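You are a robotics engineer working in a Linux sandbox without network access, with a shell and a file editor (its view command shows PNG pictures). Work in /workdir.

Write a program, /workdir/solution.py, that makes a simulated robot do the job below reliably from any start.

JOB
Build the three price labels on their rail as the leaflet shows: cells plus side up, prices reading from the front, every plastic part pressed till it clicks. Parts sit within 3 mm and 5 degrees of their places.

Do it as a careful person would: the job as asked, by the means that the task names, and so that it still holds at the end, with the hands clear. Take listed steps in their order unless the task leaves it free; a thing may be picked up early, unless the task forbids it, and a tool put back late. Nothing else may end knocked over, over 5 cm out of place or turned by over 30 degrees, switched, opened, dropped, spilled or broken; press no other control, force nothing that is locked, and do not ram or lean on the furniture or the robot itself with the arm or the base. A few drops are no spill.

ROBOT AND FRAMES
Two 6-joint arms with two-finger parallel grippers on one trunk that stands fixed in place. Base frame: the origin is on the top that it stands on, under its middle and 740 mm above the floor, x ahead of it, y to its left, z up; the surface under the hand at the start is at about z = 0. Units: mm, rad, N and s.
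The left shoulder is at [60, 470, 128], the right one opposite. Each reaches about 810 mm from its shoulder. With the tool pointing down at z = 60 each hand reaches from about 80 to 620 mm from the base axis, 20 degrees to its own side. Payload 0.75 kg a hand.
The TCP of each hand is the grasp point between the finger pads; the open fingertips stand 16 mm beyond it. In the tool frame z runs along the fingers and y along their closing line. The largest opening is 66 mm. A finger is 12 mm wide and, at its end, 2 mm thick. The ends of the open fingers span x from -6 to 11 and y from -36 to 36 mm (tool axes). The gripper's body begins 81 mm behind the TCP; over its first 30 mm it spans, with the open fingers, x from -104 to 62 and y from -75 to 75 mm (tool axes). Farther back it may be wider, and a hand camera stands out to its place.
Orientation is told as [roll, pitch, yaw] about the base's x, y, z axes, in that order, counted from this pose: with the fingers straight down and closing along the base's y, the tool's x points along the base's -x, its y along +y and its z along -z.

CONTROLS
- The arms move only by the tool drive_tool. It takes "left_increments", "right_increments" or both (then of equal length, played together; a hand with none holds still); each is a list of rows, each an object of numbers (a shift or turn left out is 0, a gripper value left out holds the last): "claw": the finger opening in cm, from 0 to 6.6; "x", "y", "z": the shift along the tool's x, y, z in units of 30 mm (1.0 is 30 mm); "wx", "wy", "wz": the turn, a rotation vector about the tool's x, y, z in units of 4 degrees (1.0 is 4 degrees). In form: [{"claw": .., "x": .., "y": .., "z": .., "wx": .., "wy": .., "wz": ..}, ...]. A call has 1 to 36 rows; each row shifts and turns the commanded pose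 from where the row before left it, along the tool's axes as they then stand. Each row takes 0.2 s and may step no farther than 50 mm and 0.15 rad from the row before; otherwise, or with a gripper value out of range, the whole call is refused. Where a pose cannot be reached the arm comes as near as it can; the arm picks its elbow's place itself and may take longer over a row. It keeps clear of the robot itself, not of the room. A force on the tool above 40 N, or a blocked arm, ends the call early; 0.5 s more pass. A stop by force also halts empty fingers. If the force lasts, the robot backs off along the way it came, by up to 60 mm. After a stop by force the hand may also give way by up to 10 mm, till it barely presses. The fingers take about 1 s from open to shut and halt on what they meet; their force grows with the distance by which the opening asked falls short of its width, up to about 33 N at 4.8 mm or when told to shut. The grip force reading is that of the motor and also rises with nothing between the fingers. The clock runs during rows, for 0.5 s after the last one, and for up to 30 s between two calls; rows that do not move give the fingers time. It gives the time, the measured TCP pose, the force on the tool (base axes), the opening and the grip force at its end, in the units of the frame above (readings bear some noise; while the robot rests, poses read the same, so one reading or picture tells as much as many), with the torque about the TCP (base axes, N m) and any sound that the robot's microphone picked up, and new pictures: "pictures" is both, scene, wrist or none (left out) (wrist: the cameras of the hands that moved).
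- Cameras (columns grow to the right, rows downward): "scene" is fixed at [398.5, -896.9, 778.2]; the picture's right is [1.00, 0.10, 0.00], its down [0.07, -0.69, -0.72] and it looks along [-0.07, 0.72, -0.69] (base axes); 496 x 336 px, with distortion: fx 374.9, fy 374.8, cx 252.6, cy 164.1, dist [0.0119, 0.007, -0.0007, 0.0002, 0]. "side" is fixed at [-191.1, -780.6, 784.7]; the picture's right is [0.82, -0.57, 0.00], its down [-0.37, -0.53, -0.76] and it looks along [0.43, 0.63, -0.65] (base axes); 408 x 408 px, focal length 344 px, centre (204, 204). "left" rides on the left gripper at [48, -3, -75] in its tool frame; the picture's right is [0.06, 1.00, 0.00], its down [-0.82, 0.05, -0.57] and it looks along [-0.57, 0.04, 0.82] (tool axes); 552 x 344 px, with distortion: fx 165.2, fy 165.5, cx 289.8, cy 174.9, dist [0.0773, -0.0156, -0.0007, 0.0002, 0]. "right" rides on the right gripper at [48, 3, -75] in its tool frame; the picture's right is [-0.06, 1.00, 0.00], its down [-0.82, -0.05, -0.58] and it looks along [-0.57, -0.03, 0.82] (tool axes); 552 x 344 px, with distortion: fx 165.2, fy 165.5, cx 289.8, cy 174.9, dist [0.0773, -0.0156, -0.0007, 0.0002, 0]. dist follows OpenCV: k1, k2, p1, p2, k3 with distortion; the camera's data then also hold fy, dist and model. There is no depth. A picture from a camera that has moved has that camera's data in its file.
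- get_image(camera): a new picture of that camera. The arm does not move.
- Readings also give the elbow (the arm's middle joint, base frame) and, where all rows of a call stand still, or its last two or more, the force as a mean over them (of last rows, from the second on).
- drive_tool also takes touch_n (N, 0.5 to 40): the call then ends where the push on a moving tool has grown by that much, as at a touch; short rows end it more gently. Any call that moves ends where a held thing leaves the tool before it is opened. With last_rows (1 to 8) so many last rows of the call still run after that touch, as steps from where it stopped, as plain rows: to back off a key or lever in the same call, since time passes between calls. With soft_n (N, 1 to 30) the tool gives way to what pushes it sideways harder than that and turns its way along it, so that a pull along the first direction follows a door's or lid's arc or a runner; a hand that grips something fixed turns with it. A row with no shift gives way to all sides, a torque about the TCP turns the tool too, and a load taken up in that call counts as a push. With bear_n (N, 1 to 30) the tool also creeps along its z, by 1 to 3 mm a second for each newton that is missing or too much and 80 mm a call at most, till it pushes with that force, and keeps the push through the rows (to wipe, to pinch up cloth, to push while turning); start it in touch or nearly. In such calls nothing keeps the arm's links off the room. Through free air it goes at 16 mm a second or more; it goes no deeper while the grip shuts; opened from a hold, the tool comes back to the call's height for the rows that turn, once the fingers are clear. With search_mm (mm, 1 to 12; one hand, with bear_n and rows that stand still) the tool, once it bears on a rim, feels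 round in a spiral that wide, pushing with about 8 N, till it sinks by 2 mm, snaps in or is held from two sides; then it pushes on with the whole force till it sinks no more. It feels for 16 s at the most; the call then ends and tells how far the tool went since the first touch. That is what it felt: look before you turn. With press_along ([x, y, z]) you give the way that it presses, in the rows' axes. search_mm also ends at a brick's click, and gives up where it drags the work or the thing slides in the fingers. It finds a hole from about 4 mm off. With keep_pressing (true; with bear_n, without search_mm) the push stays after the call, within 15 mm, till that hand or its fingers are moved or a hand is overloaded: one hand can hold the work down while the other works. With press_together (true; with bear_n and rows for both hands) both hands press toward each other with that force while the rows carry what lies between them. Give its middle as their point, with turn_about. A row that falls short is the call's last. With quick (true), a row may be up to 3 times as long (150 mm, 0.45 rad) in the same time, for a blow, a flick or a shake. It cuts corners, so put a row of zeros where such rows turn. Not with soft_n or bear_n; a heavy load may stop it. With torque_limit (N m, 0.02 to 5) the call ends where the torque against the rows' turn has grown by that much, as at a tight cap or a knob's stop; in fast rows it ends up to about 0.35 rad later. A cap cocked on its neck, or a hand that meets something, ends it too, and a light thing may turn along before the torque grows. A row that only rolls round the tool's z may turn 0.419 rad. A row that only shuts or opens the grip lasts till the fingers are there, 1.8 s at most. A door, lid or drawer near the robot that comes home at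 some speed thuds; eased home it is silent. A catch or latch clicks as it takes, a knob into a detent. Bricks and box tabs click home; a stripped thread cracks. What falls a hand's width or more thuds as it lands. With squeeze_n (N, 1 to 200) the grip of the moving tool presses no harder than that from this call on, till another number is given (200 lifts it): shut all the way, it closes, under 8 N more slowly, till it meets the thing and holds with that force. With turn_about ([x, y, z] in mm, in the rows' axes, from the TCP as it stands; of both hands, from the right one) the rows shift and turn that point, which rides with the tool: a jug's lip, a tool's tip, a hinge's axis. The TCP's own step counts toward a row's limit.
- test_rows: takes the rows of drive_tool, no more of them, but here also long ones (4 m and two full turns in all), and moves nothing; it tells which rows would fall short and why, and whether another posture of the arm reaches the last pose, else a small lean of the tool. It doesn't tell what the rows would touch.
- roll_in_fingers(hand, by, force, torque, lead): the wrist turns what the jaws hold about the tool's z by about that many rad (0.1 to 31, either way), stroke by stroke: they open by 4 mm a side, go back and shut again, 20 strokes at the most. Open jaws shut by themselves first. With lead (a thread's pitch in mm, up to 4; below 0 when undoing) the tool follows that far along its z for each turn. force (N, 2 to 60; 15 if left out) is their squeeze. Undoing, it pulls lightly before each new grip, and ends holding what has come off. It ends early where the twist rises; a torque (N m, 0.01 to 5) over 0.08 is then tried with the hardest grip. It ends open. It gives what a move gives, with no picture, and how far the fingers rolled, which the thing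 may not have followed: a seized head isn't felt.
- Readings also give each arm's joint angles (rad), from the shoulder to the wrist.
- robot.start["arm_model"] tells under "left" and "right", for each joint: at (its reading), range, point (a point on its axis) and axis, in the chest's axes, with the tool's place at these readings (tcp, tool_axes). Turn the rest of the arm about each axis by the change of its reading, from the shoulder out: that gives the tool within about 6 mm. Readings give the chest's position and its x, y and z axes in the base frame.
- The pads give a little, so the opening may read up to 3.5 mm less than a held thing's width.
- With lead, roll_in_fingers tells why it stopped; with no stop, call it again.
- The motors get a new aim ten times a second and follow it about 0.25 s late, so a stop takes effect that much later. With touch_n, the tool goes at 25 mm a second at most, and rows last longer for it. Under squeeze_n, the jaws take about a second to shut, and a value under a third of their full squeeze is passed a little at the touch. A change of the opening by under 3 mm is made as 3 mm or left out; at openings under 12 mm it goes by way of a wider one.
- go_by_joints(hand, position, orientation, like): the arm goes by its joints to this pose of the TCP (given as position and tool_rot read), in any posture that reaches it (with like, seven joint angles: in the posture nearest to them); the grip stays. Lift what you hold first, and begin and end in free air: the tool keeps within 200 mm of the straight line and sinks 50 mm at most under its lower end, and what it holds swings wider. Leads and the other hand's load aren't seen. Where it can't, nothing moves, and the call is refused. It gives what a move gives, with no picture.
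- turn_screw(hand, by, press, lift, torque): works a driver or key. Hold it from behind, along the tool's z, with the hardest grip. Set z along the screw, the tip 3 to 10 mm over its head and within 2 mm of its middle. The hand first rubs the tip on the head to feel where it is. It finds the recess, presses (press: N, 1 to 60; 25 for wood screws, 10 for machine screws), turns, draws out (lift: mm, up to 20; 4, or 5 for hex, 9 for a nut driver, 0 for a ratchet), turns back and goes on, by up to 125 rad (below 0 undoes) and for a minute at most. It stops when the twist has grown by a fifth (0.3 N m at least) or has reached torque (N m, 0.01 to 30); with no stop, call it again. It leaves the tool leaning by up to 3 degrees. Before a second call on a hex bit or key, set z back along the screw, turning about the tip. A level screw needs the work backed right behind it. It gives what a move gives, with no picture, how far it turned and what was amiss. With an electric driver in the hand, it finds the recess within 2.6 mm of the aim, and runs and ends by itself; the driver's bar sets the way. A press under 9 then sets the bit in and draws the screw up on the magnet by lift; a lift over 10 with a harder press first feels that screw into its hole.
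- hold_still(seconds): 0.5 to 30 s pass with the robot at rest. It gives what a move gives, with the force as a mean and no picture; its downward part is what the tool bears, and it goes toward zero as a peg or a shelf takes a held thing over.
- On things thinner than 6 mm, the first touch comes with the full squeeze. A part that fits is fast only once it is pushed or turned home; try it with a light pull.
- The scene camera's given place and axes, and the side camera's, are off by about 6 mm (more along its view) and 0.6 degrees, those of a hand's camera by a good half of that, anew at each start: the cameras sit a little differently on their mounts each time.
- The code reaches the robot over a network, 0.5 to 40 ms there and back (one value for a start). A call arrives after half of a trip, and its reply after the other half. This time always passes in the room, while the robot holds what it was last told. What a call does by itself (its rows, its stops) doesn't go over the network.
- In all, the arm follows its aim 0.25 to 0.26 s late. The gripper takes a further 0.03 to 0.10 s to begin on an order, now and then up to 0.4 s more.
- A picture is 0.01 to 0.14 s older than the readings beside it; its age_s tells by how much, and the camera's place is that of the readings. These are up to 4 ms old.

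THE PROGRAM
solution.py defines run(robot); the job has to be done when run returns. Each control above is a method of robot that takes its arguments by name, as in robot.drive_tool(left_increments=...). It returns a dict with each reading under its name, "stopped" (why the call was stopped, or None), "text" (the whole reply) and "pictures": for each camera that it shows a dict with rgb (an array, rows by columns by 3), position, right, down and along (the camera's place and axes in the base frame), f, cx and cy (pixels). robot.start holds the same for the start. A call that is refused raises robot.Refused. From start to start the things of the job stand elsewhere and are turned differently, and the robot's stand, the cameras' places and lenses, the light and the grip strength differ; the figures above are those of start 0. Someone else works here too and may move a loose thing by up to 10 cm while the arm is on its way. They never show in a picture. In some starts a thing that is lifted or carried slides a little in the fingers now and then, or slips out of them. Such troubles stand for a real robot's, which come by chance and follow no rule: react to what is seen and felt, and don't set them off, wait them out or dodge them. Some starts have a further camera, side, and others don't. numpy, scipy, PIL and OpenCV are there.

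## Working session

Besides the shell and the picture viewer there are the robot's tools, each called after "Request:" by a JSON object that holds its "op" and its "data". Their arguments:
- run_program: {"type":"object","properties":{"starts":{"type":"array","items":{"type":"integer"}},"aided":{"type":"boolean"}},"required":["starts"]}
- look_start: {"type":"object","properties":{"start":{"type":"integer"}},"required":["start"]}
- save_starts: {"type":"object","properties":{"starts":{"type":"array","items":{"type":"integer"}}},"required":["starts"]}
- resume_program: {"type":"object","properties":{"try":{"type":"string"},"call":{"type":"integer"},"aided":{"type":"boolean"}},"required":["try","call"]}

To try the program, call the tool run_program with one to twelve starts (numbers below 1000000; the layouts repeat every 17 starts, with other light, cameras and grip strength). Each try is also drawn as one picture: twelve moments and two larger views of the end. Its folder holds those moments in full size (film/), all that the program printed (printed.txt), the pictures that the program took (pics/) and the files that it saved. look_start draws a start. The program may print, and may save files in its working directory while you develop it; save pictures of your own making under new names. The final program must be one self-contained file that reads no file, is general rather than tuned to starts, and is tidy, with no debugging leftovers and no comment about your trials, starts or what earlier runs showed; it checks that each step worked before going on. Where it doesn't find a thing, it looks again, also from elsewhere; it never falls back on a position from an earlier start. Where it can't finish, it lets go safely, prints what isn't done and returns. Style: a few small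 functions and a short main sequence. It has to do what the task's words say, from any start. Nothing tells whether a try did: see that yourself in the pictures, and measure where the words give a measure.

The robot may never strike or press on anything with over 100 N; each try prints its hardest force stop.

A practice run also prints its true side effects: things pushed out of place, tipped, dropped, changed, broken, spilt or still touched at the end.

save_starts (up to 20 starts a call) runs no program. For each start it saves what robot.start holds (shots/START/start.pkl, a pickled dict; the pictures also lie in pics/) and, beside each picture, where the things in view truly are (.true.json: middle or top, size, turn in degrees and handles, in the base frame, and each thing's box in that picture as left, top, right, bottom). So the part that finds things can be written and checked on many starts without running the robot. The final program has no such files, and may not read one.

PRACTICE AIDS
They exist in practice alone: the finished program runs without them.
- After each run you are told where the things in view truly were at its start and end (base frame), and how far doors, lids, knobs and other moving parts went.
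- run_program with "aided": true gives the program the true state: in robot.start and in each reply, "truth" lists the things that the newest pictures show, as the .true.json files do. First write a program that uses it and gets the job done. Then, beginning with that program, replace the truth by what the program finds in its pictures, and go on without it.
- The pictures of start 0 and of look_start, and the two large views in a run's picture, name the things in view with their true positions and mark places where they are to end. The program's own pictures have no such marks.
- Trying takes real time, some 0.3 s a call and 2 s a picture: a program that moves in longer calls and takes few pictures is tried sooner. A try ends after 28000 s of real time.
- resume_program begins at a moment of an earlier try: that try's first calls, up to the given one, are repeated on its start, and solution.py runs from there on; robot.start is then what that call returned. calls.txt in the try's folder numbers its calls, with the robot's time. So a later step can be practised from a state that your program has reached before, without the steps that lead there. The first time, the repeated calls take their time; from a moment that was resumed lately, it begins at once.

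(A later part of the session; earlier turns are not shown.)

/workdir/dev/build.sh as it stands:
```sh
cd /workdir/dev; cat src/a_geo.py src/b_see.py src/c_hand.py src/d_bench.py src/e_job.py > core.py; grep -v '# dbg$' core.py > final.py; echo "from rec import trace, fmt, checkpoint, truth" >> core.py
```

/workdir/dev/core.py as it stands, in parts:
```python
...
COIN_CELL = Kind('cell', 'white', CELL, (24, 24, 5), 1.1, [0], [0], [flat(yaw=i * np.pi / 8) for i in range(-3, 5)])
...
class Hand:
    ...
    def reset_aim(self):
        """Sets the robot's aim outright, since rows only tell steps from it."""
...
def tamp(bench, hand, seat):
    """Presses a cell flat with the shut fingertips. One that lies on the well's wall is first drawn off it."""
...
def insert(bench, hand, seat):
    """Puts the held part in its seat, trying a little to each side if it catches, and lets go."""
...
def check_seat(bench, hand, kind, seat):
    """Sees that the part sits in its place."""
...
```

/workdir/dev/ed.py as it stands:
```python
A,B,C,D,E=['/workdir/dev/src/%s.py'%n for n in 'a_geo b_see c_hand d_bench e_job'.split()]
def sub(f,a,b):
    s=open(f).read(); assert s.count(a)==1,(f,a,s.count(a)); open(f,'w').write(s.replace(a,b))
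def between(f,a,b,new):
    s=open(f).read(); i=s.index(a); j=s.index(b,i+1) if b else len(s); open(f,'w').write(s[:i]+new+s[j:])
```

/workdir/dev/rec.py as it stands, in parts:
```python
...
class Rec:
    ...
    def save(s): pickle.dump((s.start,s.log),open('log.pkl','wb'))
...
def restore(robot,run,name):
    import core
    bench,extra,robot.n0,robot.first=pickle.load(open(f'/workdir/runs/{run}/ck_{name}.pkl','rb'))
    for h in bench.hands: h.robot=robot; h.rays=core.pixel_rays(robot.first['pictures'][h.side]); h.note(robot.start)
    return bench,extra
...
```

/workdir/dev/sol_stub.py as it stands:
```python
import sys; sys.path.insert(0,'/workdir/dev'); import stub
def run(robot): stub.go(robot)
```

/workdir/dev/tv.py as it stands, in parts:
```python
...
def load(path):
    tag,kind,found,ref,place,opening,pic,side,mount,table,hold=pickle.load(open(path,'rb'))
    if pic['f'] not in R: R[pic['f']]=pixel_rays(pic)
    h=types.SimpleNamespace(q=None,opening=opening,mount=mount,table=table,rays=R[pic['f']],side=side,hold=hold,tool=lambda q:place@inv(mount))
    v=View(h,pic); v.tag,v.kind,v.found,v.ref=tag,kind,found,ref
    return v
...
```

Request:
{"op": "resume_program", "data": {"try": "035_start53", "call": 1526, "aided": true}}

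```text
start 53: the program ran to its end; ended at 1752 s after 65 calls; force stops 0; side effects: none; picture: runs/036_start53/film.png
truly, at the start (base frame, mm): coin cell middle [125.0, -101.0, 19.0], turned -79.0 degrees; coin cell middle [136.0, -156.0, 19.0], turned -54.0 degrees; coin cell middle [147.0, -211.0, 19.0], turned -54.0 degrees; coin cell middle [158.0, -266.0, 19.0], turned -29.0 degrees; coin cell middle [169.0, -321.0, 19.0], turned -29.0 degrees; coin cell middle [180.0, -376.0, 19.0], turned -4.0 degrees; blue label back middle [201.0, 203.0, 9.0], turned -55.0 degrees; blue price display middle [368.0, -348.0, 6.0], turned 103.0 degrees; pink label back middle [312.0, 135.0, 9.0], turned 96.0 degrees; pink price display middle [236.0, -508.0, 6.0], turned -105.0 degrees; orange label back middle [122.0, 28.0, 9.0], turned 92.0 degrees; orange price display middle [468.0, -468.0, 6.0], turned -128.0 degrees; black end cap middle [379.0, -105.0, 9.0], turned -77.0 degrees; black end cap middle [380.0, -226.0, 9.0], turned 38.0 degrees; purple banded wipes roll middle [340.0, 475.0, 51.0], turned 50.0 degrees; green banded wipes roll middle [340.0, 385.0, 51.0], turned -90.0 degrees
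truly, at the end (base frame, mm): coin cell middle [280.0, -43.0, 31.0], turned -78.0 degrees; coin cell middle [280.0, -76.0, 31.0], turned 60.0 degrees; coin cell middle [280.0, -143.0, 31.0], turned -53.0 degrees; coin cell middle [280.0, -176.0, 31.0], turned -30.0 degrees; coin cell middle [280.0, -243.0, 31.0], turned -29.0 degrees; coin cell middle [180.0, -376.0, 19.0], turned -4.0 degrees; blue label back middle [280.0, -60.0, 24.0], turned -90.0 degrees; blue price display middle [368.0, -348.0, 6.0], turned 103.0 degrees; pink label back middle [280.0, -160.0, 24.0], turned -90.0 degrees; pink price display middle [236.0, -508.0, 6.0], turned -105.0 degrees; orange label back middle [280.0, -260.0, 24.0], turned 90.0 degrees; orange price display middle [468.0, -468.0, 6.0], turned -128.0 degrees; black end cap middle [379.0, -105.0, 9.0], turned -77.0 degrees; black end cap middle [380.0, -226.0, 9.0], turned 38.0 degrees; cell holder middle [153.0, -239.0, 8.0], turned -79.0 degrees; purple banded wipes roll middle [340.0, 475.0, 51.0], turned 50.0 degrees
  #1408 tamp r 1 [-2.17  1.27  0.02  0.45 -0.04 -0.  ] 1.00/30 w0.0  rail [-0.45  0.32  0.51  0.31 -0.16  0.16] 0.87/454
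  TRUTH [278.0, -242.0, 33.0] -29.0 9 [27.0, 38.0]
  touched [ 0.28  0.04 -2.18 -0.03  0.97 -0.08] [-3.8, -3.9, 11.2]
  drawn [-2.9  -5.01 -1.71  1.92  0.22  0.15] [-1.4, -1.1, 1.6]
  tamped [-3.18 -5.07 -1.23  1.95  0.15  0.22] [-2.4, -0.2, 13.7]
  #1426 tamp r 1 [-2.08  1.02  0.09  0.56 -0.21 -0.  ] 0.97/31 w0.0  rail [ 0.02  0.27  0.25  0.04 -0.11  0.07] 0.86/467
  TRUTH [278.0, -242.0, 32.0] -29.0 9 [27.0, 37.0]
  touched [-0.17 -0.74 -1.87  0.38  0.89 -0.02] [-4.2, -5.5, 14.4]
  drawn [-4.25 -3.45 -1.64  1.55 -0.08 -0.11] [-0.7, -0.6, 2.8]
  tamped [-4.53 -3.48 -1.16  1.55 -0.13  0.12] [-1.9, -1.0, 14.8]
  #1448 tamp r 1 [-0.58 -0.22  0.08  0.88  0.05 -0.  ] 1.00/35 w0.0  rail [-0.42  0.09 -0.13  0.07 -0.02 -0.04] 0.89/492
  TRUTH [279.0, -243.0, 32.0] -28.0 4 [28.0, 35.0]
  touched [-0.13  0.19 -1.16  0.13  0.92 -0.05] [-5.2, -4.7, 15.6]
  tamped [-0.38  0.08 -0.28  0.13  0.9  -0.04] [-2.1, -2.0, 26.4]
  #1468 tamp r 1 [-0.35 -0.04  0.01  0.03 -0.1   0.  ] 1.00/28 w0.0  rail [ 0.36 -0.08 -0.12 -0.04  0.1   0.06] 0.85/429
  TRUTH [280.0, -243.0, 31.0] -29.0 0 [28.0, 33.0]
  #1470 seat r 1 [-0.34 -0.01  0.13  0.09 -0.15 -0.  ] 1.00/48 w66.1  rail [-0.16 -0.06 -0.24 -0.11  0.24  0.06] 0.83/708
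  TRUTH [280.0, -243.0, 31.0] -29.0 0 [28.0, 33.0]
```

```bash
cd /workdir && ls runs | tail -2 && grep -n "def tamp" -A26 dev/src/e_job.py | head -32 && cat > solution.py <<'E'
import sys; sys.path.insert(0,'/workdir/dev')
import pickle, numpy as np
import core
from core import *
from rec import *
def run(robot):
    R=Rec(robot); bench=restore(R,'035_start53','s8')[0]
    hand=bench.active=bench.hands[1]; hand.bias=np.zeros(6); hand.reset_aim()
    tag,kind,found,ref,place,opening,pic,side,mount,table,hold=pickle.load(open('/workdir/runs/035_start53/t1719.pkl','rb'))
    hand.hold=hold
    tamp(bench,hand,ref)
    check_seat(bench,hand,COIN_CELL,ref)
    R.save()
E
```

```text
035_start54
036_start53
131:def tamp(bench, hand, seat):
132-    """Presses a cell flat with the shut fingertips. One that lies on the well's wall is first drawn off it."""
133-    turned, pressed = frame(hand.hold[:3, :3].T), False
134-    hand.grip(0)
135-    for _ in range(7):
136-        view = bench.look(hand, [(seat, CELL)])
137-        fit = view.track(CELL, [seat], (2.5, 2.5, 0.8, 0.1, 0.1, 0.01))
138-        trace('tamp', view, COIN_CELL, [fit.pose], seat, fit); truth(hand, COIN_CELL, seat)  # dbg
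139-        off = gap(seat, fit.pose)[:2]
140-        if pressed and norm(off) < 0.9 or fit.share < 0.6:
141-            break
142-        top = seat @ flat(*off, COIN_CELL.size[2]) @ turned @ flat(np.clip(50 * turned[2, 0], -5, 5))
143-        with suppress(Trouble):
144-            hand.settle(above(top, 6 + min(norm(off), 3)))
145-            hand.lower(top, -3, 0)
146-            print('  touched', fmt(top, hand.here()), hand.reply[hand.side + '_force'])  # dbg
147-            if norm(off) > 0.9:
148-                hand.slide(flat(*-off * (1 + 4 / norm(off))) @ top)
149-                print('  drawn', fmt(top, hand.here()), hand.reply[hand.side + '_force'])  # dbg
150-            hand.press(12)
151-            print('  tamped', fmt(top, hand.here()), hand.reply[hand.side + '_force'])  # dbg
152-            pressed = norm(off) <= 0.9
153-        hand.relax()
154-        hand.rise(40)
155-    hand.grip(66)
156-
157-
```

Request:
{"op": "resume_program", "data": {"try": "035_start53", "call": 1719, "aided": true}}

```text
start 53: the program ran to its end; ended at 2020 s after 96 calls; force stops 0; side effects: none; picture: runs/037_start53/film.png
truly, at the start (base frame, mm): coin cell middle [125.0, -101.0, 19.0], turned -79.0 degrees; coin cell middle [136.0, -156.0, 19.0], turned -54.0 degrees; coin cell middle [147.0, -211.0, 19.0], turned -54.0 degrees; coin cell middle [158.0, -266.0, 19.0], turned -29.0 degrees; coin cell middle [169.0, -321.0, 19.0], turned -29.0 degrees; coin cell middle [180.0, -376.0, 19.0], turned -4.0 degrees; blue label back middle [201.0, 203.0, 9.0], turned -55.0 degrees; blue price display middle [368.0, -348.0, 6.0], turned 103.0 degrees; pink label back middle [312.0, 135.0, 9.0], turned 96.0 degrees; pink price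 display middle [236.0, -508.0, 6.0], turned -105.0 degrees; orange label back middle [122.0, 28.0, 9.0], turned 92.0 degrees; orange price display middle [468.0, -468.0, 6.0], turned -128.0 degrees; black end cap middle [379.0, -105.0, 9.0], turned -77.0 degrees; black end cap middle [380.0, -226.0, 9.0], turned 38.0 degrees; purple banded wipes roll middle [340.0, 475.0, 51.0], turned 50.0 degrees; green banded wipes roll middle [340.0, 385.0, 51.0], turned -90.0 degrees
truly, at the end (base frame, mm): coin cell middle [280.0, -43.0, 31.0], turned -78.0 degrees; coin cell middle [280.0, -76.0, 31.0], turned 60.0 degrees; coin cell middle [280.0, -143.0, 31.0], turned -53.0 degrees; coin cell middle [280.0, -176.0, 31.0], turned -30.0 degrees; coin cell middle [280.0, -244.0, 31.0], turned -33.0 degrees; coin cell middle [280.0, -276.0, 31.0], turned 1.0 degrees; blue label back middle [280.0, -60.0, 24.0], turned -90.0 degrees; blue price display middle [368.0, -348.0, 6.0], turned 103.0 degrees; pink label back middle [280.0, -160.0, 24.0], turned -90.0 degrees; pink price display middle [236.0, -508.0, 6.0], turned -105.0 degrees; orange label back middle [280.0, -260.0, 24.0], turned 90.0 degrees; orange price display middle [468.0, -468.0, 6.0], turned -128.0 degrees; black end cap middle [379.0, -105.0, 9.0], turned -77.0 degrees; black end cap middle [380.0, -226.0, 9.0], turned 38.0 degrees; cell holder middle [153.0, -239.0, 8.0], turned -79.0 degrees; purple banded wipes roll middle [340.0, 475.0, 51.0], turned 50.0 degrees
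  #1529 tamp r 1 [-4.91 -2.7  -0.03 -0.39 -0.07  0.  ] 1.00/48 w0.0  rail [-0.07 -0.2   0.24 -0.06 -0.08  0.01] 0.93/304
  TRUTH [275.0, -280.0, 34.0] 3.0 11 [28.0, 40.0]
  touched [-0.36 -0.35 -3.69 -0.22  0.66 -0.05] [-2.9, -3.5, 10.4]
  drawn [-8.02 -4.92 -3.25  1.   -1.19  0.29] [-1.5, -1.1, 1.5]
  tamped [-8.13 -4.9  -2.65  1.01 -1.21  0.28] [1.1, 1.2, 10.2]
  #1546 tamp r 1 [-4.22 -2.34 -0.05 -0.91  0.81  0.  ] 1.00/48 w0.0  rail [-0.13  0.3  -0.06  0.04  0.02  0.09] 0.92/315
  TRUTH [275.0, -279.0, 34.0] 4.0 11 [28.0, 39.0]
  touched [ 0.34 -0.34 -3.53 -0.27  0.8  -0.04] [-2.6, -3.3, 9.8]
  drawn [-7.5  -4.88 -3.29  0.99 -1.01 -0.29] [-0.9, -0.1, 2.4]
  tamped [-7.57 -5.33 -2.49  1.04 -1.07 -0.25] [-0.1, 1.4, 14.9]
  #1563 tamp r 1 [-3.08 -1.88 -0.01 -0.65  0.59  0.  ] 1.00/48 w0.0  rail [ 0.3   0.02  0.37  0.05  0.37 -0.04] 0.91/321
  TRUTH [277.0, -279.0, 34.0] 2.0 10 [28.0, 39.0]
  touched [ 0.18 -0.41 -3.15 -0.29  1.02 -0.07] [-2.1, -1.8, 11.3]
  drawn [-6.86 -4.23 -2.74  0.78 -0.77  0.15] [-0.9, -0.8, 3.2]
  tamped [-6.73 -4.42 -1.85  0.81 -0.79  0.17] [-1.5, -0.2, 13.4]
  #1581 tamp r 1 [-2.45 -1.17  0.03 -0.43  1.11  0.  ] 1.00/48 w0.0  rail [-0.49  0.04 -0.07 -0.03  0.1  -0.01] 0.97/323
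  TRUTH [277.0, -278.0, 34.0] 2.0 9 [28.0, 39.0]
  touched [-0.05 -0.53 -2.48 -0.41  0.9   0.02] [-3.0, -2.5, 14.1]
  drawn [-5.7  -4.13 -1.46  0.52 -0.25  0.1 ] [1.2, 0.5, 0.1]
  tamped [-5.6  -4.19 -1.16  0.59 -0.23  0.01] [1.0, -0.3, 12.5]
  #1600 tamp r 1 [ 0.06 -0.08  0.19  1.87 -0.38 -0.  ] 1.00/48 w0.0  rail [ 0.42 -0.25  0.07  0.05 -0.1  -0.03] 0.93/306
  TRUTH [280.0, -277.0, 32.0] 1.0 0 [29.0, 34.0]
  touched [-0.76  0.05 -1.22 -0.22  1.28 -0.04] [-5.1, -3.1, 13.9]
   #1617 drive_tool heard: snap
  tamped [-0.85  0.09  0.27 -0.36  1.39 -0.07] [-1.7, -0.6, 19.2]
  #1620 tamp r 1 [ 0.12 -0.21  0.04  1.01 -0.25 -0.  ] 1.00/39 w0.0  rail [-0.07  0.47 -0.34 -0.11 -0.1   0.08] 0.95/305
  TRUTH [280.0, -276.0, 31.0] 1.0 0 [28.0, 33.0]
  #1622 seat r 1 [ 0.06 -0.18  0.11  0.19 -0.03 -0.  ] 1.00/48 w65.5  rail [ 0.04 -0.07 -0.26 -0.03 -0.04 -0.01] 0.90/1263
  TRUTH [280.0, -276.0, 31.0] 1.0 0 [28.0, 33.0]
```

```bash
cd /workdir && python - <<'E'
import pickle
s,log=pickle.load(open('runs/037_start53/log.pkl','rb'))
for i,(n,kw,r) in enumerate(log):
    if i>70 and n!='test_rows':
        t=r.get('truth',[])
        print(i,r['right_position'],r['right_force'],r.get('heard'),[(x['name'][:8],x['centre'],x['tilt'],x['foot_top_z']) for x in t if ('orange label' in x['name'] or 'coin' in x['name']) and x['centre'][1]<-230 and x['centre'][0]>250])
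E
for r in runs/03[35]_start*; do echo $r $(awk '/plan /{k=$2} /heard/{c[k]++} END{for(x in c) printf "%s:%d ",x,c[x]}' $r/out.txt); done
```

```text
71 [286.1, -275.1, 49.7] [-1.9, -1.8, -0.5] None [('coin cel', [280.0, -244.0, 32.0], 3, [29.0, 36.0]), ('coin cel', [280.0, -277.0, 32.0], 0, [29.0, 34.0]), ('orange l', [280.0, -260.0, 26.0], 0, [16.0, 35.0])]
72 [288.1, -274.3, 90.0] [1.3, -0.3, -0.7] None [('coin cel', [280.0, -244.0, 32.0], 3, [29.0, 36.0]), ('coin cel', [280.0, -277.0, 32.0], 0, [29.0, 34.0]), ('orange l', [280.0, -260.0, 26.0], 0, [16.0, 35.0])]
73 [287.6, -274.2, 90.0] [0.5, 0.0, -0.7] None [('coin cel', [280.0, -244.0, 32.0], 3, [29.0, 36.0]), ('coin cel', [280.0, -277.0, 32.0], 0, [29.0, 34.0]), ('orange l', [280.0, -260.0, 26.0], 0, [16.0, 35.0])]
74 [283.4, -276.6, 55.4] [-1.4, 0.1, -1.1] None [('coin cel', [280.0, -244.0, 32.0], 3, [29.0, 36.0]), ('coin cel', [280.0, -277.0, 32.0], 0, [29.0, 34.0]), ('orange l', [280.0, -260.0, 26.0], 0, [16.0, 35.0])]
75 [283.7, -276.8, 55.4] [-0.1, 0.4, 0.0] None [('coin cel', [280.0, -244.0, 32.0], 3, [29.0, 36.0]), ('coin cel', [280.0, -277.0, 32.0], 0, [29.0, 34.0]), ('orange l', [280.0, -260.0, 26.0], 0, [16.0, 35.0])]
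76 [283.7, -277.4, 55.8] [0.3, -0.1, 0.2] None [('coin cel', [280.0, -244.0, 32.0], 3, [29.0, 36.0]), ('coin cel', [280.0, -277.0, 32.0], 0, [29.0, 34.0]), ('orange l', [280.0, -260.0, 26.0], 0, [16.0, 35.0])]
77 [282.7, -278.4, 55.3] [-2.9, -2.2, 0.2] None [('coin cel', [280.0, -244.0, 32.0], 3, [29.0, 36.0]), ('coin cel', [280.0, -277.0, 32.0], 0, [29.0, 34.0]), ('orange l', [280.0, -260.0, 26.0], 0, [16.0, 35.0])]
78 [283.0, -278.7, 54.8] [-2.4, -2.0, 0.1] None [('coin cel', [280.0, -244.0, 32.0], 3, [29.0, 36.0]), ('coin cel', [280.0, -277.0, 32.0], 0, [29.0, 34.0]), ('orange l', [280.0, -260.0, 26.0], 0, [16.0, 35.0])]
79 [283.4, -278.2, 54.1] [-2.0, -3.6, 1.3] None [('coin cel', [280.0, -244.0, 32.0], 3, [29.0, 36.0]), ('coin cel', [280.0, -277.0, 32.0], 0, [29.0, 34.0]), ('orange l', [280.0, -260.0, 26.0], 0, [16.0, 35.0])]
80 [284.2, -277.8, 53.0] [0.0, -1.5, 1.3] None [('coin cel', [280.0, -244.0, 32.0], 3, [29.0, 36.0]), ('coin cel', [280.0, -277.0, 32.0], 0, [29.0, 34.0]), ('orange l', [280.0, -260.0, 26.0], 0, [16.0, 35.0])]
81 [283.3, -276.8, 51.5] [-1.7, -0.7, -0.4] None [('coin cel', [280.0, -244.0, 32.0], 3, [29.0, 36.0]), ('coin cel', [280.0, -277.0, 32.0], 0, [29.0, 34.0]), ('orange l', [280.0, -260.0, 26.0], 0, [16.0, 35.0])]
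82 [283.4, -276.7, 50.9] [-1.4, -2.3, 0.0] None [('coin cel', [280.0, -244.0, 32.0], 3, [29.0, 36.0]), ('coin cel', [280.0, -277.0, 32.0], 0, [29.0, 34.0]), ('orange l', [280.0, -260.0, 26.0], 0, [16.0, 35.0])]
83 [283.2, -276.9, 50.0] [-0.8, -0.9, 1.3] None [('coin cel', [280.0, -244.0, 32.0], 3, [29.0, 36.0]), ('coin cel', [280.0, -277.0, 32.0], 0, [29.0, 34.0]), ('orange l', [280.0, -260.0, 26.0], 0, [16.0, 35.0])]
84 [283.4, -276.8, 49.6] [-2.2, -1.0, 6.2] None [('coin cel', [280.0, -244.0, 32.0], 3, [29.0, 36.0]), ('coin cel', [280.0, -277.0, 32.0], 0, [29.0, 34.0]), ('orange l', [280.0, -260.0, 26.0], 0, [16.0, 35.0])]
85 [283.7, -276.6, 49.5] [-3.4, -3.0, 9.1] None [('coin cel', [281.0, -244.0, 32.0], 3, [29.0, 36.0]), ('coin cel', [280.0, -276.0, 32.0], 0, [29.0, 34.0]), ('orange l', [280.0, -260.0, 26.0], 0, [16.0, 35.0])]
86 [283.7, -276.5, 49.5] [-3.5, -2.7, 12.0] None [('coin cel', [281.0, -244.0, 32.0], 3, [29.0, 36.0]), ('coin cel', [280.0, -276.0, 32.0], 0, [29.0, 34.0]), ('orange l', [280.0, -260.0, 25.0], 0, [16.0, 35.0])]
87 [283.8, -276.6, 49.6] [-5.1, -3.1, 13.9] None [('coin cel', [281.0, -244.0, 32.0], 3, [29.0, 36.0]), ('coin cel', [280.0, -276.0, 32.0], 0, [29.0, 34.0]), ('orange l', [280.0, -260.0, 25.0], 0, [16.0, 35.0])]
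88 [284.0, -276.5, 49.1] [-3.5, -3.6, 15.4] None [('coin cel', [281.0, -243.0, 32.0], 4, [29.0, 36.0]), ('coin cel', [280.0, -276.0, 31.0], 1, [28.0, 34.0]), ('orange l', [280.0, -260.0, 25.0], 1, [15.0, 35.0])]
89 [284.0, -276.5, 49.1] [-3.3, -2.1, 18.5] None [('coin cel', [281.0, -243.0, 32.0], 4, [28.0, 36.0]), ('coin cel', [280.0, -276.0, 31.0], 1, [28.0, 34.0]), ('orange l', [280.0, -260.0, 25.0], 1, [15.0, 35.0])]
90 [283.8, -276.5, 48.1] [-1.7, -0.6, 19.2] snap [('coin cel', [280.0, -244.0, 31.0], 3, [28.0, 35.0]), ('coin cel', [280.0, -276.0, 31.0], 1, [28.0, 33.0]), ('orange l', [280.0, -260.0, 24.0], 0, [15.0, 34.0])]
91 [283.8, -276.4, 48.4] [0.7, 0.5, 0.4] None [('coin cel', [280.0, -244.0, 31.0], 3, [28.0, 35.0]), ('coin cel', [280.0, -276.0, 31.0], 0, [28.0, 33.0]), ('orange l', [280.0, -260.0, 24.0], 0, [15.0, 34.0])]
92 [284.8, -275.6, 89.4] [0.6, 0.9, -0.7] None [('coin cel', [280.0, -244.0, 31.0], 3, [28.0, 35.0]), ('coin cel', [280.0, -276.0, 31.0], 0, [28.0, 33.0]), ('orange l', [280.0, -260.0, 24.0], 0, [15.0, 34.0])]
93 [284.7, -276.1, 89.5] [0.7, -1.1, -1.8] None [('coin cel', [280.0, -244.0, 31.0], 3, [28.0, 35.0]), ('coin cel', [280.0, -276.0, 31.0], 0, [28.0, 33.0]), ('orange l', [280.0, -260.0, 24.0], 0, [15.0, 34.0])]
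94 [284.9, -275.9, 89.6] [0.5, 0.4, -0.1] None [('coin cel', [280.0, -244.0, 31.0], 3, [28.0, 35.0]), ('coin cel', [280.0, -276.0, 31.0], 0, [28.0, 33.0]), ('orange l', [280.0, -260.0, 24.0], 0, [15.0, 34.0])]
95 [284.9, -275.9, 89.6] [0.9, 0.3, -0.3] None [('coin cel', [280.0, -244.0, 31.0], 3, [28.0, 35.0]), ('coin cel', [280.0, -276.0, 31.0], 0, [28.0, 33.0]), ('orange l', [280.0, -260.0, 24.0], 0, [15.0, 34.0])]
runs/033_start24 end:2 orange:2 cell:1 pink:2 blue:2
runs/033_start25 orange:1 cell:2 pink:1 blue:1
runs/033_start27 end:2 orange:2 pink:2 blue:2
runs/033_start29 end:2 orange:2 pink:2 blue:2
runs/033_start31 end:2 orange:2 pink:2 blue:2
runs/033_start32 orange:1 cell:2 pink:1 blue:1
runs/033_start33 end:2 orange:2 pink:2 blue:2
runs/033_start34 end:2 orange:2 pink:2 blue:2
runs/033_start35 orange:1 cell:1 pink:1 blue:1
runs/033_start36 orange:1 cell:4 pink:1 blue:1
runs/035_start41 end:2 orange:2 pink:2 blue:2
runs/035_start42 end:2 orange:2 pink:2 blue:2
runs/035_start44 end:2 orange:2 pink:2 blue:2
runs/035_start46 end:2 orange:2 pink:2 blue:2
runs/035_start49 end:2 orange:2 pink:2 blue:2
runs/035_start52 orange:1 pink:1 blue:2
runs/035_start53 end:2 orange:2 cell:1 pink:2 blue:2
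runs/035_start54 end:2 orange:2 pink:2 blue:2
```

```bash
cd /workdir && sed -i 's/    for _ in range(7):\n        view = bench.look(hand, \[(seat, CELL)\])/X/' dev/src/e_job.py && python - <<'E'
import sys; sys.path.insert(0,'/workdir/dev')
from ed import *
sub(E,"for _ in range(7):","for _ in range(9):")
E
sh dev/build.sh && cp dev/sol_stub.py solution.py
```

```text
(no output)
```

Request:
{"op": "run_program", "data": {"starts": [53,46,36,27,24,25], "aided": true}}

```text
start 53: the program ran to its end; ended at 1471 s after 1309 calls; force stops 0; side effects: none; picture: runs/038_start53/film.png
truly, at the start (base frame, mm): coin cell middle [125.0, -101.0, 19.0], turned -79.0 degrees; coin cell middle [136.0, -156.0, 19.0], turned -54.0 degrees; coin cell middle [147.0, -211.0, 19.0], turned -54.0 degrees; coin cell middle [158.0, -266.0, 19.0], turned -29.0 degrees; coin cell middle [169.0, -321.0, 19.0], turned -29.0 degrees; coin cell middle [180.0, -376.0, 19.0], turned -4.0 degrees; blue label back middle [201.0, 203.0, 9.0], turned -55.0 degrees; blue price display middle [368.0, -348.0, 6.0], turned 103.0 degrees; pink label back middle [312.0, 135.0, 9.0], turned 96.0 degrees; pink price display middle [236.0, -508.0, 6.0], turned -105.0 degrees; orange label back middle [122.0, 28.0, 9.0], turned 92.0 degrees; orange price display middle [468.0, -468.0, 6.0], turned -128.0 degrees; black end cap middle [379.0, -105.0, 9.0], turned -77.0 degrees; black end cap middle [380.0, -226.0, 9.0], turned 38.0 degrees; purple banded wipes roll middle [340.0, 475.0, 51.0], turned 50.0 degrees; green banded wipes roll middle [340.0, 385.0, 51.0], turned -90.0 degrees
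truly, at the end (base frame, mm): coin cell middle [280.0, -43.0, 31.0], turned -79.0 degrees; coin cell middle [280.0, -77.0, 31.0], turned 66.0 degrees; coin cell middle [280.0, -143.0, 31.0], turned -54.0 degrees; coin cell middle [280.0, -176.0, 31.0], turned -29.0 degrees; coin cell middle [280.0, -243.0, 31.0], turned -29.0 degrees; coin cell middle [280.0, -276.0, 31.0], turned -3.0 degrees; blue label back middle [280.0, -60.0, 24.0], turned -90.0 degrees; blue price display middle [280.0, -60.0, 34.0], turned -90.0 degrees; pink label back middle [280.0, -160.0, 24.0], turned 90.0 degrees; pink price display middle [280.0, -160.0, 34.0], turned -90.0 degrees; orange label back middle [280.0, -260.0, 24.0], turned 90.0 degrees; orange price display middle [280.0, -260.0, 34.0], turned -90.0 degrees; black end cap middle [280.0, 9.0, 31.0], turned -90.0 degrees; black end cap middle [280.0, -329.0, 31.0], turned 90.0 degrees; purple banded wipes roll middle [340.0, 475.0, 51.0], turned 50.0 degrees; green banded wipes roll middle [340.0, 385.0, 51.0], turned -90.0 degrees
end cpu 60 ['pink back: it is not as it was last seen', 'cell: stopped in row 2 (right hand): the held thing left the tool; the', 'cell: it does not go in', 'cell: the fingers do not get down beside it']

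start 46: the program ran to its end; ended at 1664 s after 1403 calls; force stops 0; side effects: none; picture: runs/038_start46/film.png
truly, at the start (base frame, mm): coin cell middle [157.0, 71.0, 19.0], turned -102.0 degrees; coin cell middle [146.0, 16.0, 19.0], turned -77.0 degrees; coin cell middle [134.0, -39.0, 19.0], turned -77.0 degrees; coin cell middle [123.0, -93.0, 19.0], turned -52.0 degrees; coin cell middle [112.0, -148.0, 19.0], turned -52.0 degrees; coin cell middle [100.0, -203.0, 19.0], turned -27.0 degrees; blue label back middle [336.0, -77.0, 9.0], turned -75.0 degrees; blue price display middle [355.0, -459.0, 6.0], turned 13.0 degrees; pink label back middle [185.0, 186.0, 9.0], turned -146.0 degrees; pink price display middle [346.0, -351.0, 6.0], turned 8.0 degrees; orange label back middle [293.0, 283.0, 9.0], turned -94.0 degrees; orange price display middle [360.0, -218.0, 6.0], turned 0.0 degrees; black end cap middle [174.0, 291.0, 9.0], turned 174.0 degrees; black end cap middle [186.0, -514.0, 9.0], turned -37.0 degrees; price rail leaflet middle [529.0, -123.0, 133.0], turned -89.0 degrees; cell holder middle [129.0, -66.0, 8.0], turned -102.0 degrees
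truly, at the end (base frame, mm): coin cell middle [230.0, 6.0, 31.0], turned -102.0 degrees; coin cell middle [230.0, -26.0, 31.0], turned -76.0 degrees; coin cell middle [230.0, -226.0, 31.0], turned -77.0 degrees; coin cell middle [230.0, -93.0, 31.0], turned -54.0 degrees; coin cell middle [230.0, -126.0, 31.0], turned -51.0 degrees; coin cell middle [230.0, -193.0, 31.0], turned -27.0 degrees; blue label back middle [230.0, -10.0, 24.0], turned -90.0 degrees; blue price display middle [230.0, -10.0, 34.0], turned -90.0 degrees; pink label back middle [230.0, -110.0, 24.0], turned -90.0 degrees; pink price display middle [230.0, -110.0, 34.0], turned -90.0 degrees; orange label back middle [230.0, -210.0, 24.0], turned -90.0 degrees; orange price display middle [230.0, -210.0, 34.0], turned -90.0 degrees; black end cap middle [230.0, 59.0, 31.0], turned 90.0 degrees; black end cap middle [230.0, -279.0, 31.0], turned 90.0 degrees; green banded wipes roll middle [290.0, 435.0, 51.0], turned -90.0 degrees; purple spout cap middle [185.0, 435.0, 7.0], turned -90.0 degrees
end cpu 57 ['cell: it does not go in']

start 36: the program ran to its end; ended at 1053 s after 872 calls; force stops 2, the hardest at 50 N; side effects: none; picture: runs/038_start36/film.png
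truly, at the start (base frame, mm): coin cell middle [125.0, -101.0, 19.0], turned -79.0 degrees; coin cell middle [136.0, -156.0, 19.0], turned -54.0 degrees; coin cell middle [147.0, -211.0, 19.0], turned -54.0 degrees; coin cell middle [158.0, -266.0, 19.0], turned -29.0 degrees; coin cell middle [169.0, -321.0, 19.0], turned -29.0 degrees; coin cell middle [180.0, -376.0, 19.0], turned -4.0 degrees; blue label back middle [201.0, 203.0, 9.0], turned -55.0 degrees; blue price display middle [368.0, -348.0, 6.0], turned 103.0 degrees; pink label back middle [312.0, 135.0, 9.0], turned 96.0 degrees; pink price display middle [236.0, -508.0, 6.0], turned -105.0 degrees; orange label back middle [122.0, 28.0, 9.0], turned 92.0 degrees; orange price display middle [468.0, -468.0, 6.0], turned -128.0 degrees; black end cap middle [379.0, -105.0, 9.0], turned -77.0 degrees; black end cap middle [380.0, -226.0, 9.0], turned 38.0 degrees; purple banded wipes roll middle [340.0, 475.0, 51.0], turned 50.0 degrees; green banded wipes roll middle [340.0, 385.0, 51.0], turned -90.0 degrees
truly, at the end (base frame, mm): coin cell middle [125.0, -101.0, 19.0], turned -79.0 degrees; coin cell middle [136.0, -156.0, 19.0], turned -54.0 degrees; coin cell middle [147.0, -211.0, 19.0], turned -54.0 degrees; coin cell middle [158.0, -266.0, 19.0], turned -29.0 degrees; coin cell middle [169.0, -321.0, 19.0], turned -29.0 degrees; coin cell middle [180.0, -376.0, 19.0], turned -4.0 degrees; blue label back middle [280.0, -60.0, 24.0], turned -90.0 degrees; blue price display middle [368.0, -348.0, 6.0], turned 103.0 degrees; pink label back middle [280.0, -160.0, 26.0], turned 90.0 degrees; pink price display middle [236.0, -508.0, 6.0], turned -105.0 degrees; orange label back middle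 [122.0, 28.0, 9.0], turned 92.0 degrees; orange price display middle [468.0, -468.0, 6.0], turned -128.0 degrees; black end cap middle [379.0, -105.0, 9.0], turned -77.0 degrees; black end cap middle [380.0, -226.0, 9.0], turned 38.0 degrees; purple banded wipes roll middle [340.0, 475.0, 51.0], turned 50.0 degrees; green banded wipes roll middle [340.0, 385.0, 51.0], turned -90.0 degrees
end cpu 44 ['pink back: stopped in row 5 (left hand): the force on the tool passed ', 'pink back: it is not as it was last seen', 'pink back: it was not found', 'pink back: it was not found', 'pink back: it was not found', 'pink back: it was not found', 'pink back: it was not found', 'pink back: it was not found']

start 27: the program ran to its end; ended at 1305 s after 1103 calls; force stops 0; side effects: none; picture: runs/038_start27/film.png
truly, at the start (base frame, mm): coin cell middle [173.0, 38.0, 19.0], turned -72.0 degrees; coin cell middle [190.0, -15.0, 19.0], turned -47.0 degrees; coin cell middle [208.0, -68.0, 19.0], turned -47.0 degrees; coin cell middle [225.0, -122.0, 19.0], turned -22.0 degrees; coin cell middle [242.0, -175.0, 19.0], turned -22.0 degrees; coin cell middle [259.0, -228.0, 19.0], turned 3.0 degrees; blue label back middle [438.0, 112.0, 9.0], turned -78.0 degrees; blue price display middle [262.0, -459.0, 6.0], turned 43.0 degrees; pink label back middle [203.0, 310.0, 9.0], turned 26.0 degrees; pink price display middle [342.0, -332.0, 6.0], turned 165.0 degrees; orange label back middle [560.0, 250.0, 9.0], turned -120.0 degrees; orange price display middle [560.0, -344.0, 6.0], turned 84.0 degrees; black end cap middle [389.0, 308.0, 9.0], turned 104.0 degrees; black end cap middle [409.0, -18.0, 9.0], turned -36.0 degrees; cell holder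 middle [216.0, -95.0, 8.0], turned -72.0 degrees; price rail leaflet middle [608.0, -42.0, 133.0], turned -91.0 degrees
truly, at the end (base frame, mm): coin cell middle [330.0, 107.0, 31.0], turned -76.0 degrees; coin cell middle [330.0, 73.0, 31.0], turned -48.0 degrees; coin cell middle [330.0, 7.0, 31.0], turned -48.0 degrees; coin cell middle [330.0, -26.0, 31.0], turned -22.0 degrees; coin cell middle [330.0, -93.0, 31.0], turned -22.0 degrees; coin cell middle [330.0, -126.0, 31.0], turned 4.0 degrees; blue label back middle [330.0, 90.0, 24.0], turned 90.0 degrees; blue price display middle [330.0, 90.0, 34.0], turned -90.0 degrees; pink label back middle [330.0, -10.0, 24.0], turned 90.0 degrees; pink price display middle [330.0, -10.0, 34.0], turned -90.0 degrees; orange label back middle [330.0, -110.0, 24.0], turned -90.0 degrees; orange price display middle [330.0, -110.0, 34.0], turned -90.0 degrees; black end cap middle [330.0, 159.0, 31.0], turned 90.0 degrees; black end cap middle [330.0, -179.0, 31.0], turned -90.0 degrees; purple spout cap middle [285.0, 535.0, 7.0], turned -90.0 degrees; green banded wipes roll middle [390.0, 535.0, 51.0], turned -90.0 degrees
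end cpu 53 ['pink back: it is not as it was last seen']

start 24: the program ran to its end; ended at 1390 s after 1195 calls; force stops 0; side effects: none; picture: runs/038_start24/film.png
truly, at the start (base frame, mm): coin cell middle [178.0, 41.0, 19.0], turned -83.0 degrees; coin cell middle [185.0, -15.0, 19.0], turned -58.0 degrees; coin cell middle [193.0, -70.0, 19.0], turned -58.0 degrees; coin cell middle [200.0, -126.0, 19.0], turned -33.0 degrees; coin cell middle [207.0, -181.0, 19.0], turned -33.0 degrees; coin cell middle [214.0, -237.0, 19.0], turned -8.0 degrees; blue label back middle [375.0, 305.0, 9.0], turned -139.0 degrees; blue price display middle [444.0, -323.0, 6.0], turned 168.0 degrees; pink label back middle [248.0, 163.0, 9.0], turned -176.0 degrees; pink price display middle [326.0, -402.0, 6.0], turned -119.0 degrees; orange label back middle [225.0, 298.0, 9.0], turned -171.0 degrees; orange price display middle [180.0, -578.0, 6.0], turned -150.0 degrees; black end cap middle [527.0, 226.0, 9.0], turned 143.0 degrees; black end cap middle [223.0, -391.0, 9.0], turned 173.0 degrees; price rail leaflet middle [520.0, -46.0, 133.0], turned -94.0 degrees; cell holder middle [196.0, -98.0, 8.0], turned -83.0 degrees
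truly, at the end (base frame, mm): coin cell middle [330.0, 6.0, 31.0], turned -82.0 degrees; coin cell middle [330.0, -26.0, 31.0], turned -56.0 degrees; coin cell middle [330.0, -93.0, 31.0], turned -57.0 degrees; coin cell middle [330.0, -126.0, 31.0], turned -33.0 degrees; coin cell middle [330.0, -193.0, 31.0], turned -33.0 degrees; coin cell middle [330.0, -226.0, 31.0], turned -8.0 degrees; blue label back middle [330.0, -10.0, 24.0], turned -90.0 degrees; blue price display middle [330.0, -10.0, 34.0], turned -90.0 degrees; pink label back middle [330.0, -110.0, 24.0], turned -90.0 degrees; pink price display middle [330.0, -110.0, 34.0], turned -90.0 degrees; orange label back middle [330.0, -210.0, 24.0], turned 90.0 degrees; orange price display middle [330.0, -210.0, 34.0], turned -90.0 degrees; black end cap middle [330.0, 59.0, 31.0], turned 90.0 degrees; black end cap middle [330.0, -279.0, 31.0], turned 90.0 degrees; purple spout cap middle [285.0, 435.0, 7.0], turned -90.0 degrees; green banded wipes roll middle [390.0, 435.0, 51.0], turned -90.0 degrees
end cpu 52 ['blue back: it is not as it was last seen']

start 25: the program ran to its end; ended at 1314 s after 1147 calls; force stops 0; side effects: none; picture: runs/038_start25/film.png
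truly, at the start (base frame, mm): coin cell middle [250.0, -12.0, 19.0], turned -88.0 degrees; coin cell middle [252.0, -68.0, 19.0], turned -63.0 degrees; coin cell middle [254.0, -124.0, 19.0], turned -63.0 degrees; coin cell middle [256.0, -180.0, 19.0], turned -38.0 degrees; coin cell middle [258.0, -236.0, 19.0], turned -38.0 degrees; coin cell middle [259.0, -292.0, 19.0], turned -13.0 degrees; blue label back middle [201.0, 85.0, 9.0], turned -125.0 degrees; blue price display middle [434.0, -499.0, 6.0], turned 25.0 degrees; pink label back middle [314.0, 106.0, 9.0], turned -60.0 degrees; pink price display middle [124.0, -317.0, 6.0], turned 133.0 degrees; orange label back middle [364.0, 248.0, 9.0], turned -16.0 degrees; orange price display middle [427.0, -188.0, 6.0], turned -116.0 degrees; black end cap middle [422.0, -68.0, 9.0], turned -67.0 degrees; black end cap middle [264.0, -445.0, 9.0], turned 60.0 degrees; cell holder middle [255.0, -152.0, 8.0], turned -88.0 degrees; price rail leaflet middle [600.0, -119.0, 133.0], turned -87.0 degrees
truly, at the end (base frame, mm): coin cell middle [330.0, -44.0, 31.0], turned -88.0 degrees; coin cell middle [330.0, -76.0, 31.0], turned -62.0 degrees; coin cell middle [330.0, -143.0, 31.0], turned -62.0 degrees; coin cell middle [330.0, -176.0, 31.0], turned -36.0 degrees; coin cell middle [330.0, -243.0, 31.0], turned -37.0 degrees; coin cell middle [330.0, -276.0, 31.0], turned -14.0 degrees; blue label back middle [330.0, -60.0, 24.0], turned -90.0 degrees; blue price display middle [330.0, -60.0, 34.0], turned -90.0 degrees; pink label back middle [330.0, -160.0, 24.0], turned 90.0 degrees; pink price display middle [330.0, -160.0, 34.0], turned -90.0 degrees; orange label back middle [330.0, -260.0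, 24.0], turned 90.0 degrees; orange price display middle [330.0, -260.0, 34.0], turned -90.0 degrees; black end cap middle [330.0, 9.0, 31.0], turned -90.0 degrees; black end cap middle [330.0, -329.0, 31.0], turned 90.0 degrees; yellow spout cap middle [285.0, 475.0, 7.0], turned -90.0 degrees; purple banded wipes roll middle [390.0, 475.0, 51.0], turned 50.0 degrees
end cpu 53 []
```

```bash
cd /workdir
sed -n 1,45p runs/038_start36/out.txt | cut -c1-260
```

```text
SURVEY {'blue back': [[-78.0, 363.0, 0.0]], 'pink back': [[33.0, 294.0, 0.0]], 'orange back': [[-158.0, 188.0, -2.0]], 'blue display': [[87.0, -189.0, 1.0]], 'pink display': [[-44.0, -347.0, -1.0]], 'orange display': [[185.0, -303.0, 1.0]], 'end cap': [[98.0, 
CHECKPOINT survey1 81
  plan blue back left [ 3.14 -0.15] [0. 0.] seat 1.8
  #92 sight l 1 [-0.27 -0.16 -0.27 -0.03  0.08 -0.28] 0.90/261 w65.9  rail [-0.9  -0.5   0.28 -0.12 -0.04 -0.11] 0.81/690
  #94 sight l 1 [-0.71  0.51  0.49 -0.    0.1   0.09] 0.91/263 w65.9  rail [-0.17 -0.21 -0.19 -0.06 -0.01 -0.14] 0.85/627
  down 0 [ 0.64 -0.31  0.87 -0.14  0.73  0.  ] [-1.1, 0.4, 1.2]
  #106 hold l 1 [ 0.09  0.03  0.45  0.16  0.03 -0.12] 0.84/231 w49.1  rail [-0.12 -0.4   0.4  -0.07 -0.01  0.02] 0.90/351
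  #110 hold l 1 [ 0.04  0.04 -3.89  0.8  -0.12  0.05] 0.91/250 w49.1  rail [-0.04  0.48  0.21 -0.22  0.17 -0.06] 0.96/366
  #122 hold l 1 [-0.03 -0.   -0.02 -0.02 -0.04  0.04] 0.90/249 w49.1  rail [ 0.06 -0.08 -0.38  0.1   0.1  -0.  ] 0.95/403
  lowered 2.2 [-0.08 -0.4   2.15  0.29  0.21  0.14] [-1.4, 3.6, 0.2]
   #144 drive_tool heard: snap
  pressed True [-0.25 -0.91  0.15  0.23  0.11 -0.18] [-0.2, -0.8, 18.4]
  #148 seat l 1 [ 0.15 -0.91 -0.53 -0.27  0.11 -0.36] 0.90/262 w65.9  rail [ 0.17  0.05  0.36  0.05 -0.02  0.04] 0.97/524
  TRUTH [280.0, -60.0, 24.0] -90.0 0 [15.0, 34.0]
CHECKPOINT s1 148
  plan pink back left [ 3.14 -0.45] [0. 0.] seat 15.1
  #156 sight l 1 [-0.32 -0.18 -0.92  0.12  0.03 -0.08] 0.91/214 w65.9  rail [-0.44  0.42 -0.1   0.09  0.11 -0.14] 0.85/555
  #158 sight l 1 [ 0.19 -0.46  0.47 -0.3   0.08  0.06] 0.88/254 w65.9  rail [-0.01  0.21 -0.41 -0.06  0.21  0.07] 0.79/450
  down 0 [ 1.18 -0.72  0.72  0.58  0.66 -0.4 ] [-0.7, 0.4, 2.1]
  #178 hold l 1 [ 0.12 -0.84 -0.06  0.12  0.02 -0.27] 0.87/240 w49.1  rail [-0.18  0.14 -0.04 -0.28  0.23 -0.02] 0.78/386
  #182 hold l 1 [-0.01  0.15  0.02  0.02  0.1  -0.03] 0.87/240 w49.1  rail [-0.33 -0.97 -0.38  0.02  0.23 -0.08] 0.85/132
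  #185 hold l 1 [-0.01 -0.2  -0.14 -0.11  0.03  0.13] 0.88/243 w49.1  rail [-0.18 -0.03 -0.32 -0.02 -0.15  0.06] 0.85/144
  lowered 1.6 [-0.18 -0.48  1.56  0.22  0.28 -0.1 ] [2.4, -3.6, 4.0]
  pressed False [-0.25 -0.31  1.06  0.41  0.25 -0.19] [7.2, -21.9, 25.6]
   #213 drive_tool heard: snap
   #214 drive_tool stops so far: 1, the hardest at 40 N | stopped in row 5 (left hand): the force on the tool passed its limit at 40 N (the readings are from after the stop); the commanded pose is now the measured one
   #215 go_by_joints stops so far: 1, the hardest at 40 N
pink back: stopped in row 5 (left hand): the force on the tool passed its limit at 40 N (the readings are from after the stop); the commanded pose is now the measured one
   #218 go_by_joints stops so far: 1, the hardest at 40 N
   #220 drive_tool heard: pop | stops so far: 2, the hardest at 50 N | stopped in row 4 (left hand): the force on the tool passed its limit at 50 N (the readings are from after the stop); the commanded pose is now the measured one
   #221 go_by_joints stops so far: 2, the hardest at 50 N
   #222 drive_tool stops so far: 2, the hardest at 50 N
   #223 drive_tool stops so far: 2, the hardest at 50 N
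   #224 drive_tool stops so far: 2, the hardest at 50 N
   #225 drive_tool stops so far: 2, the hardest at 50 N
   #226 drive_tool stops so far: 2, the hardest at 50 N
   #227 drive_tool stops so far: 2, the hardest at 50 N
   #228 drive_tool stops so far: 2, the hardest at 50 N
   #229 drive_tool stops so far: 2, the hardest at 50 N
   #230 drive_tool stops so far: 2, the hardest at 50 N
   #231 drive_tool stops so far: 2, the hardest at 50 N
   #232 drive_tool stops so far: 2, the hardest at 50 N
   #233 drive_tool stops so far: 2, the hardest at 50 N
   #234 drive_tool stops so far: 2, the hardest at 50 N
   #235 drive_tool stops so far: 2, the hardest at 50 N
```

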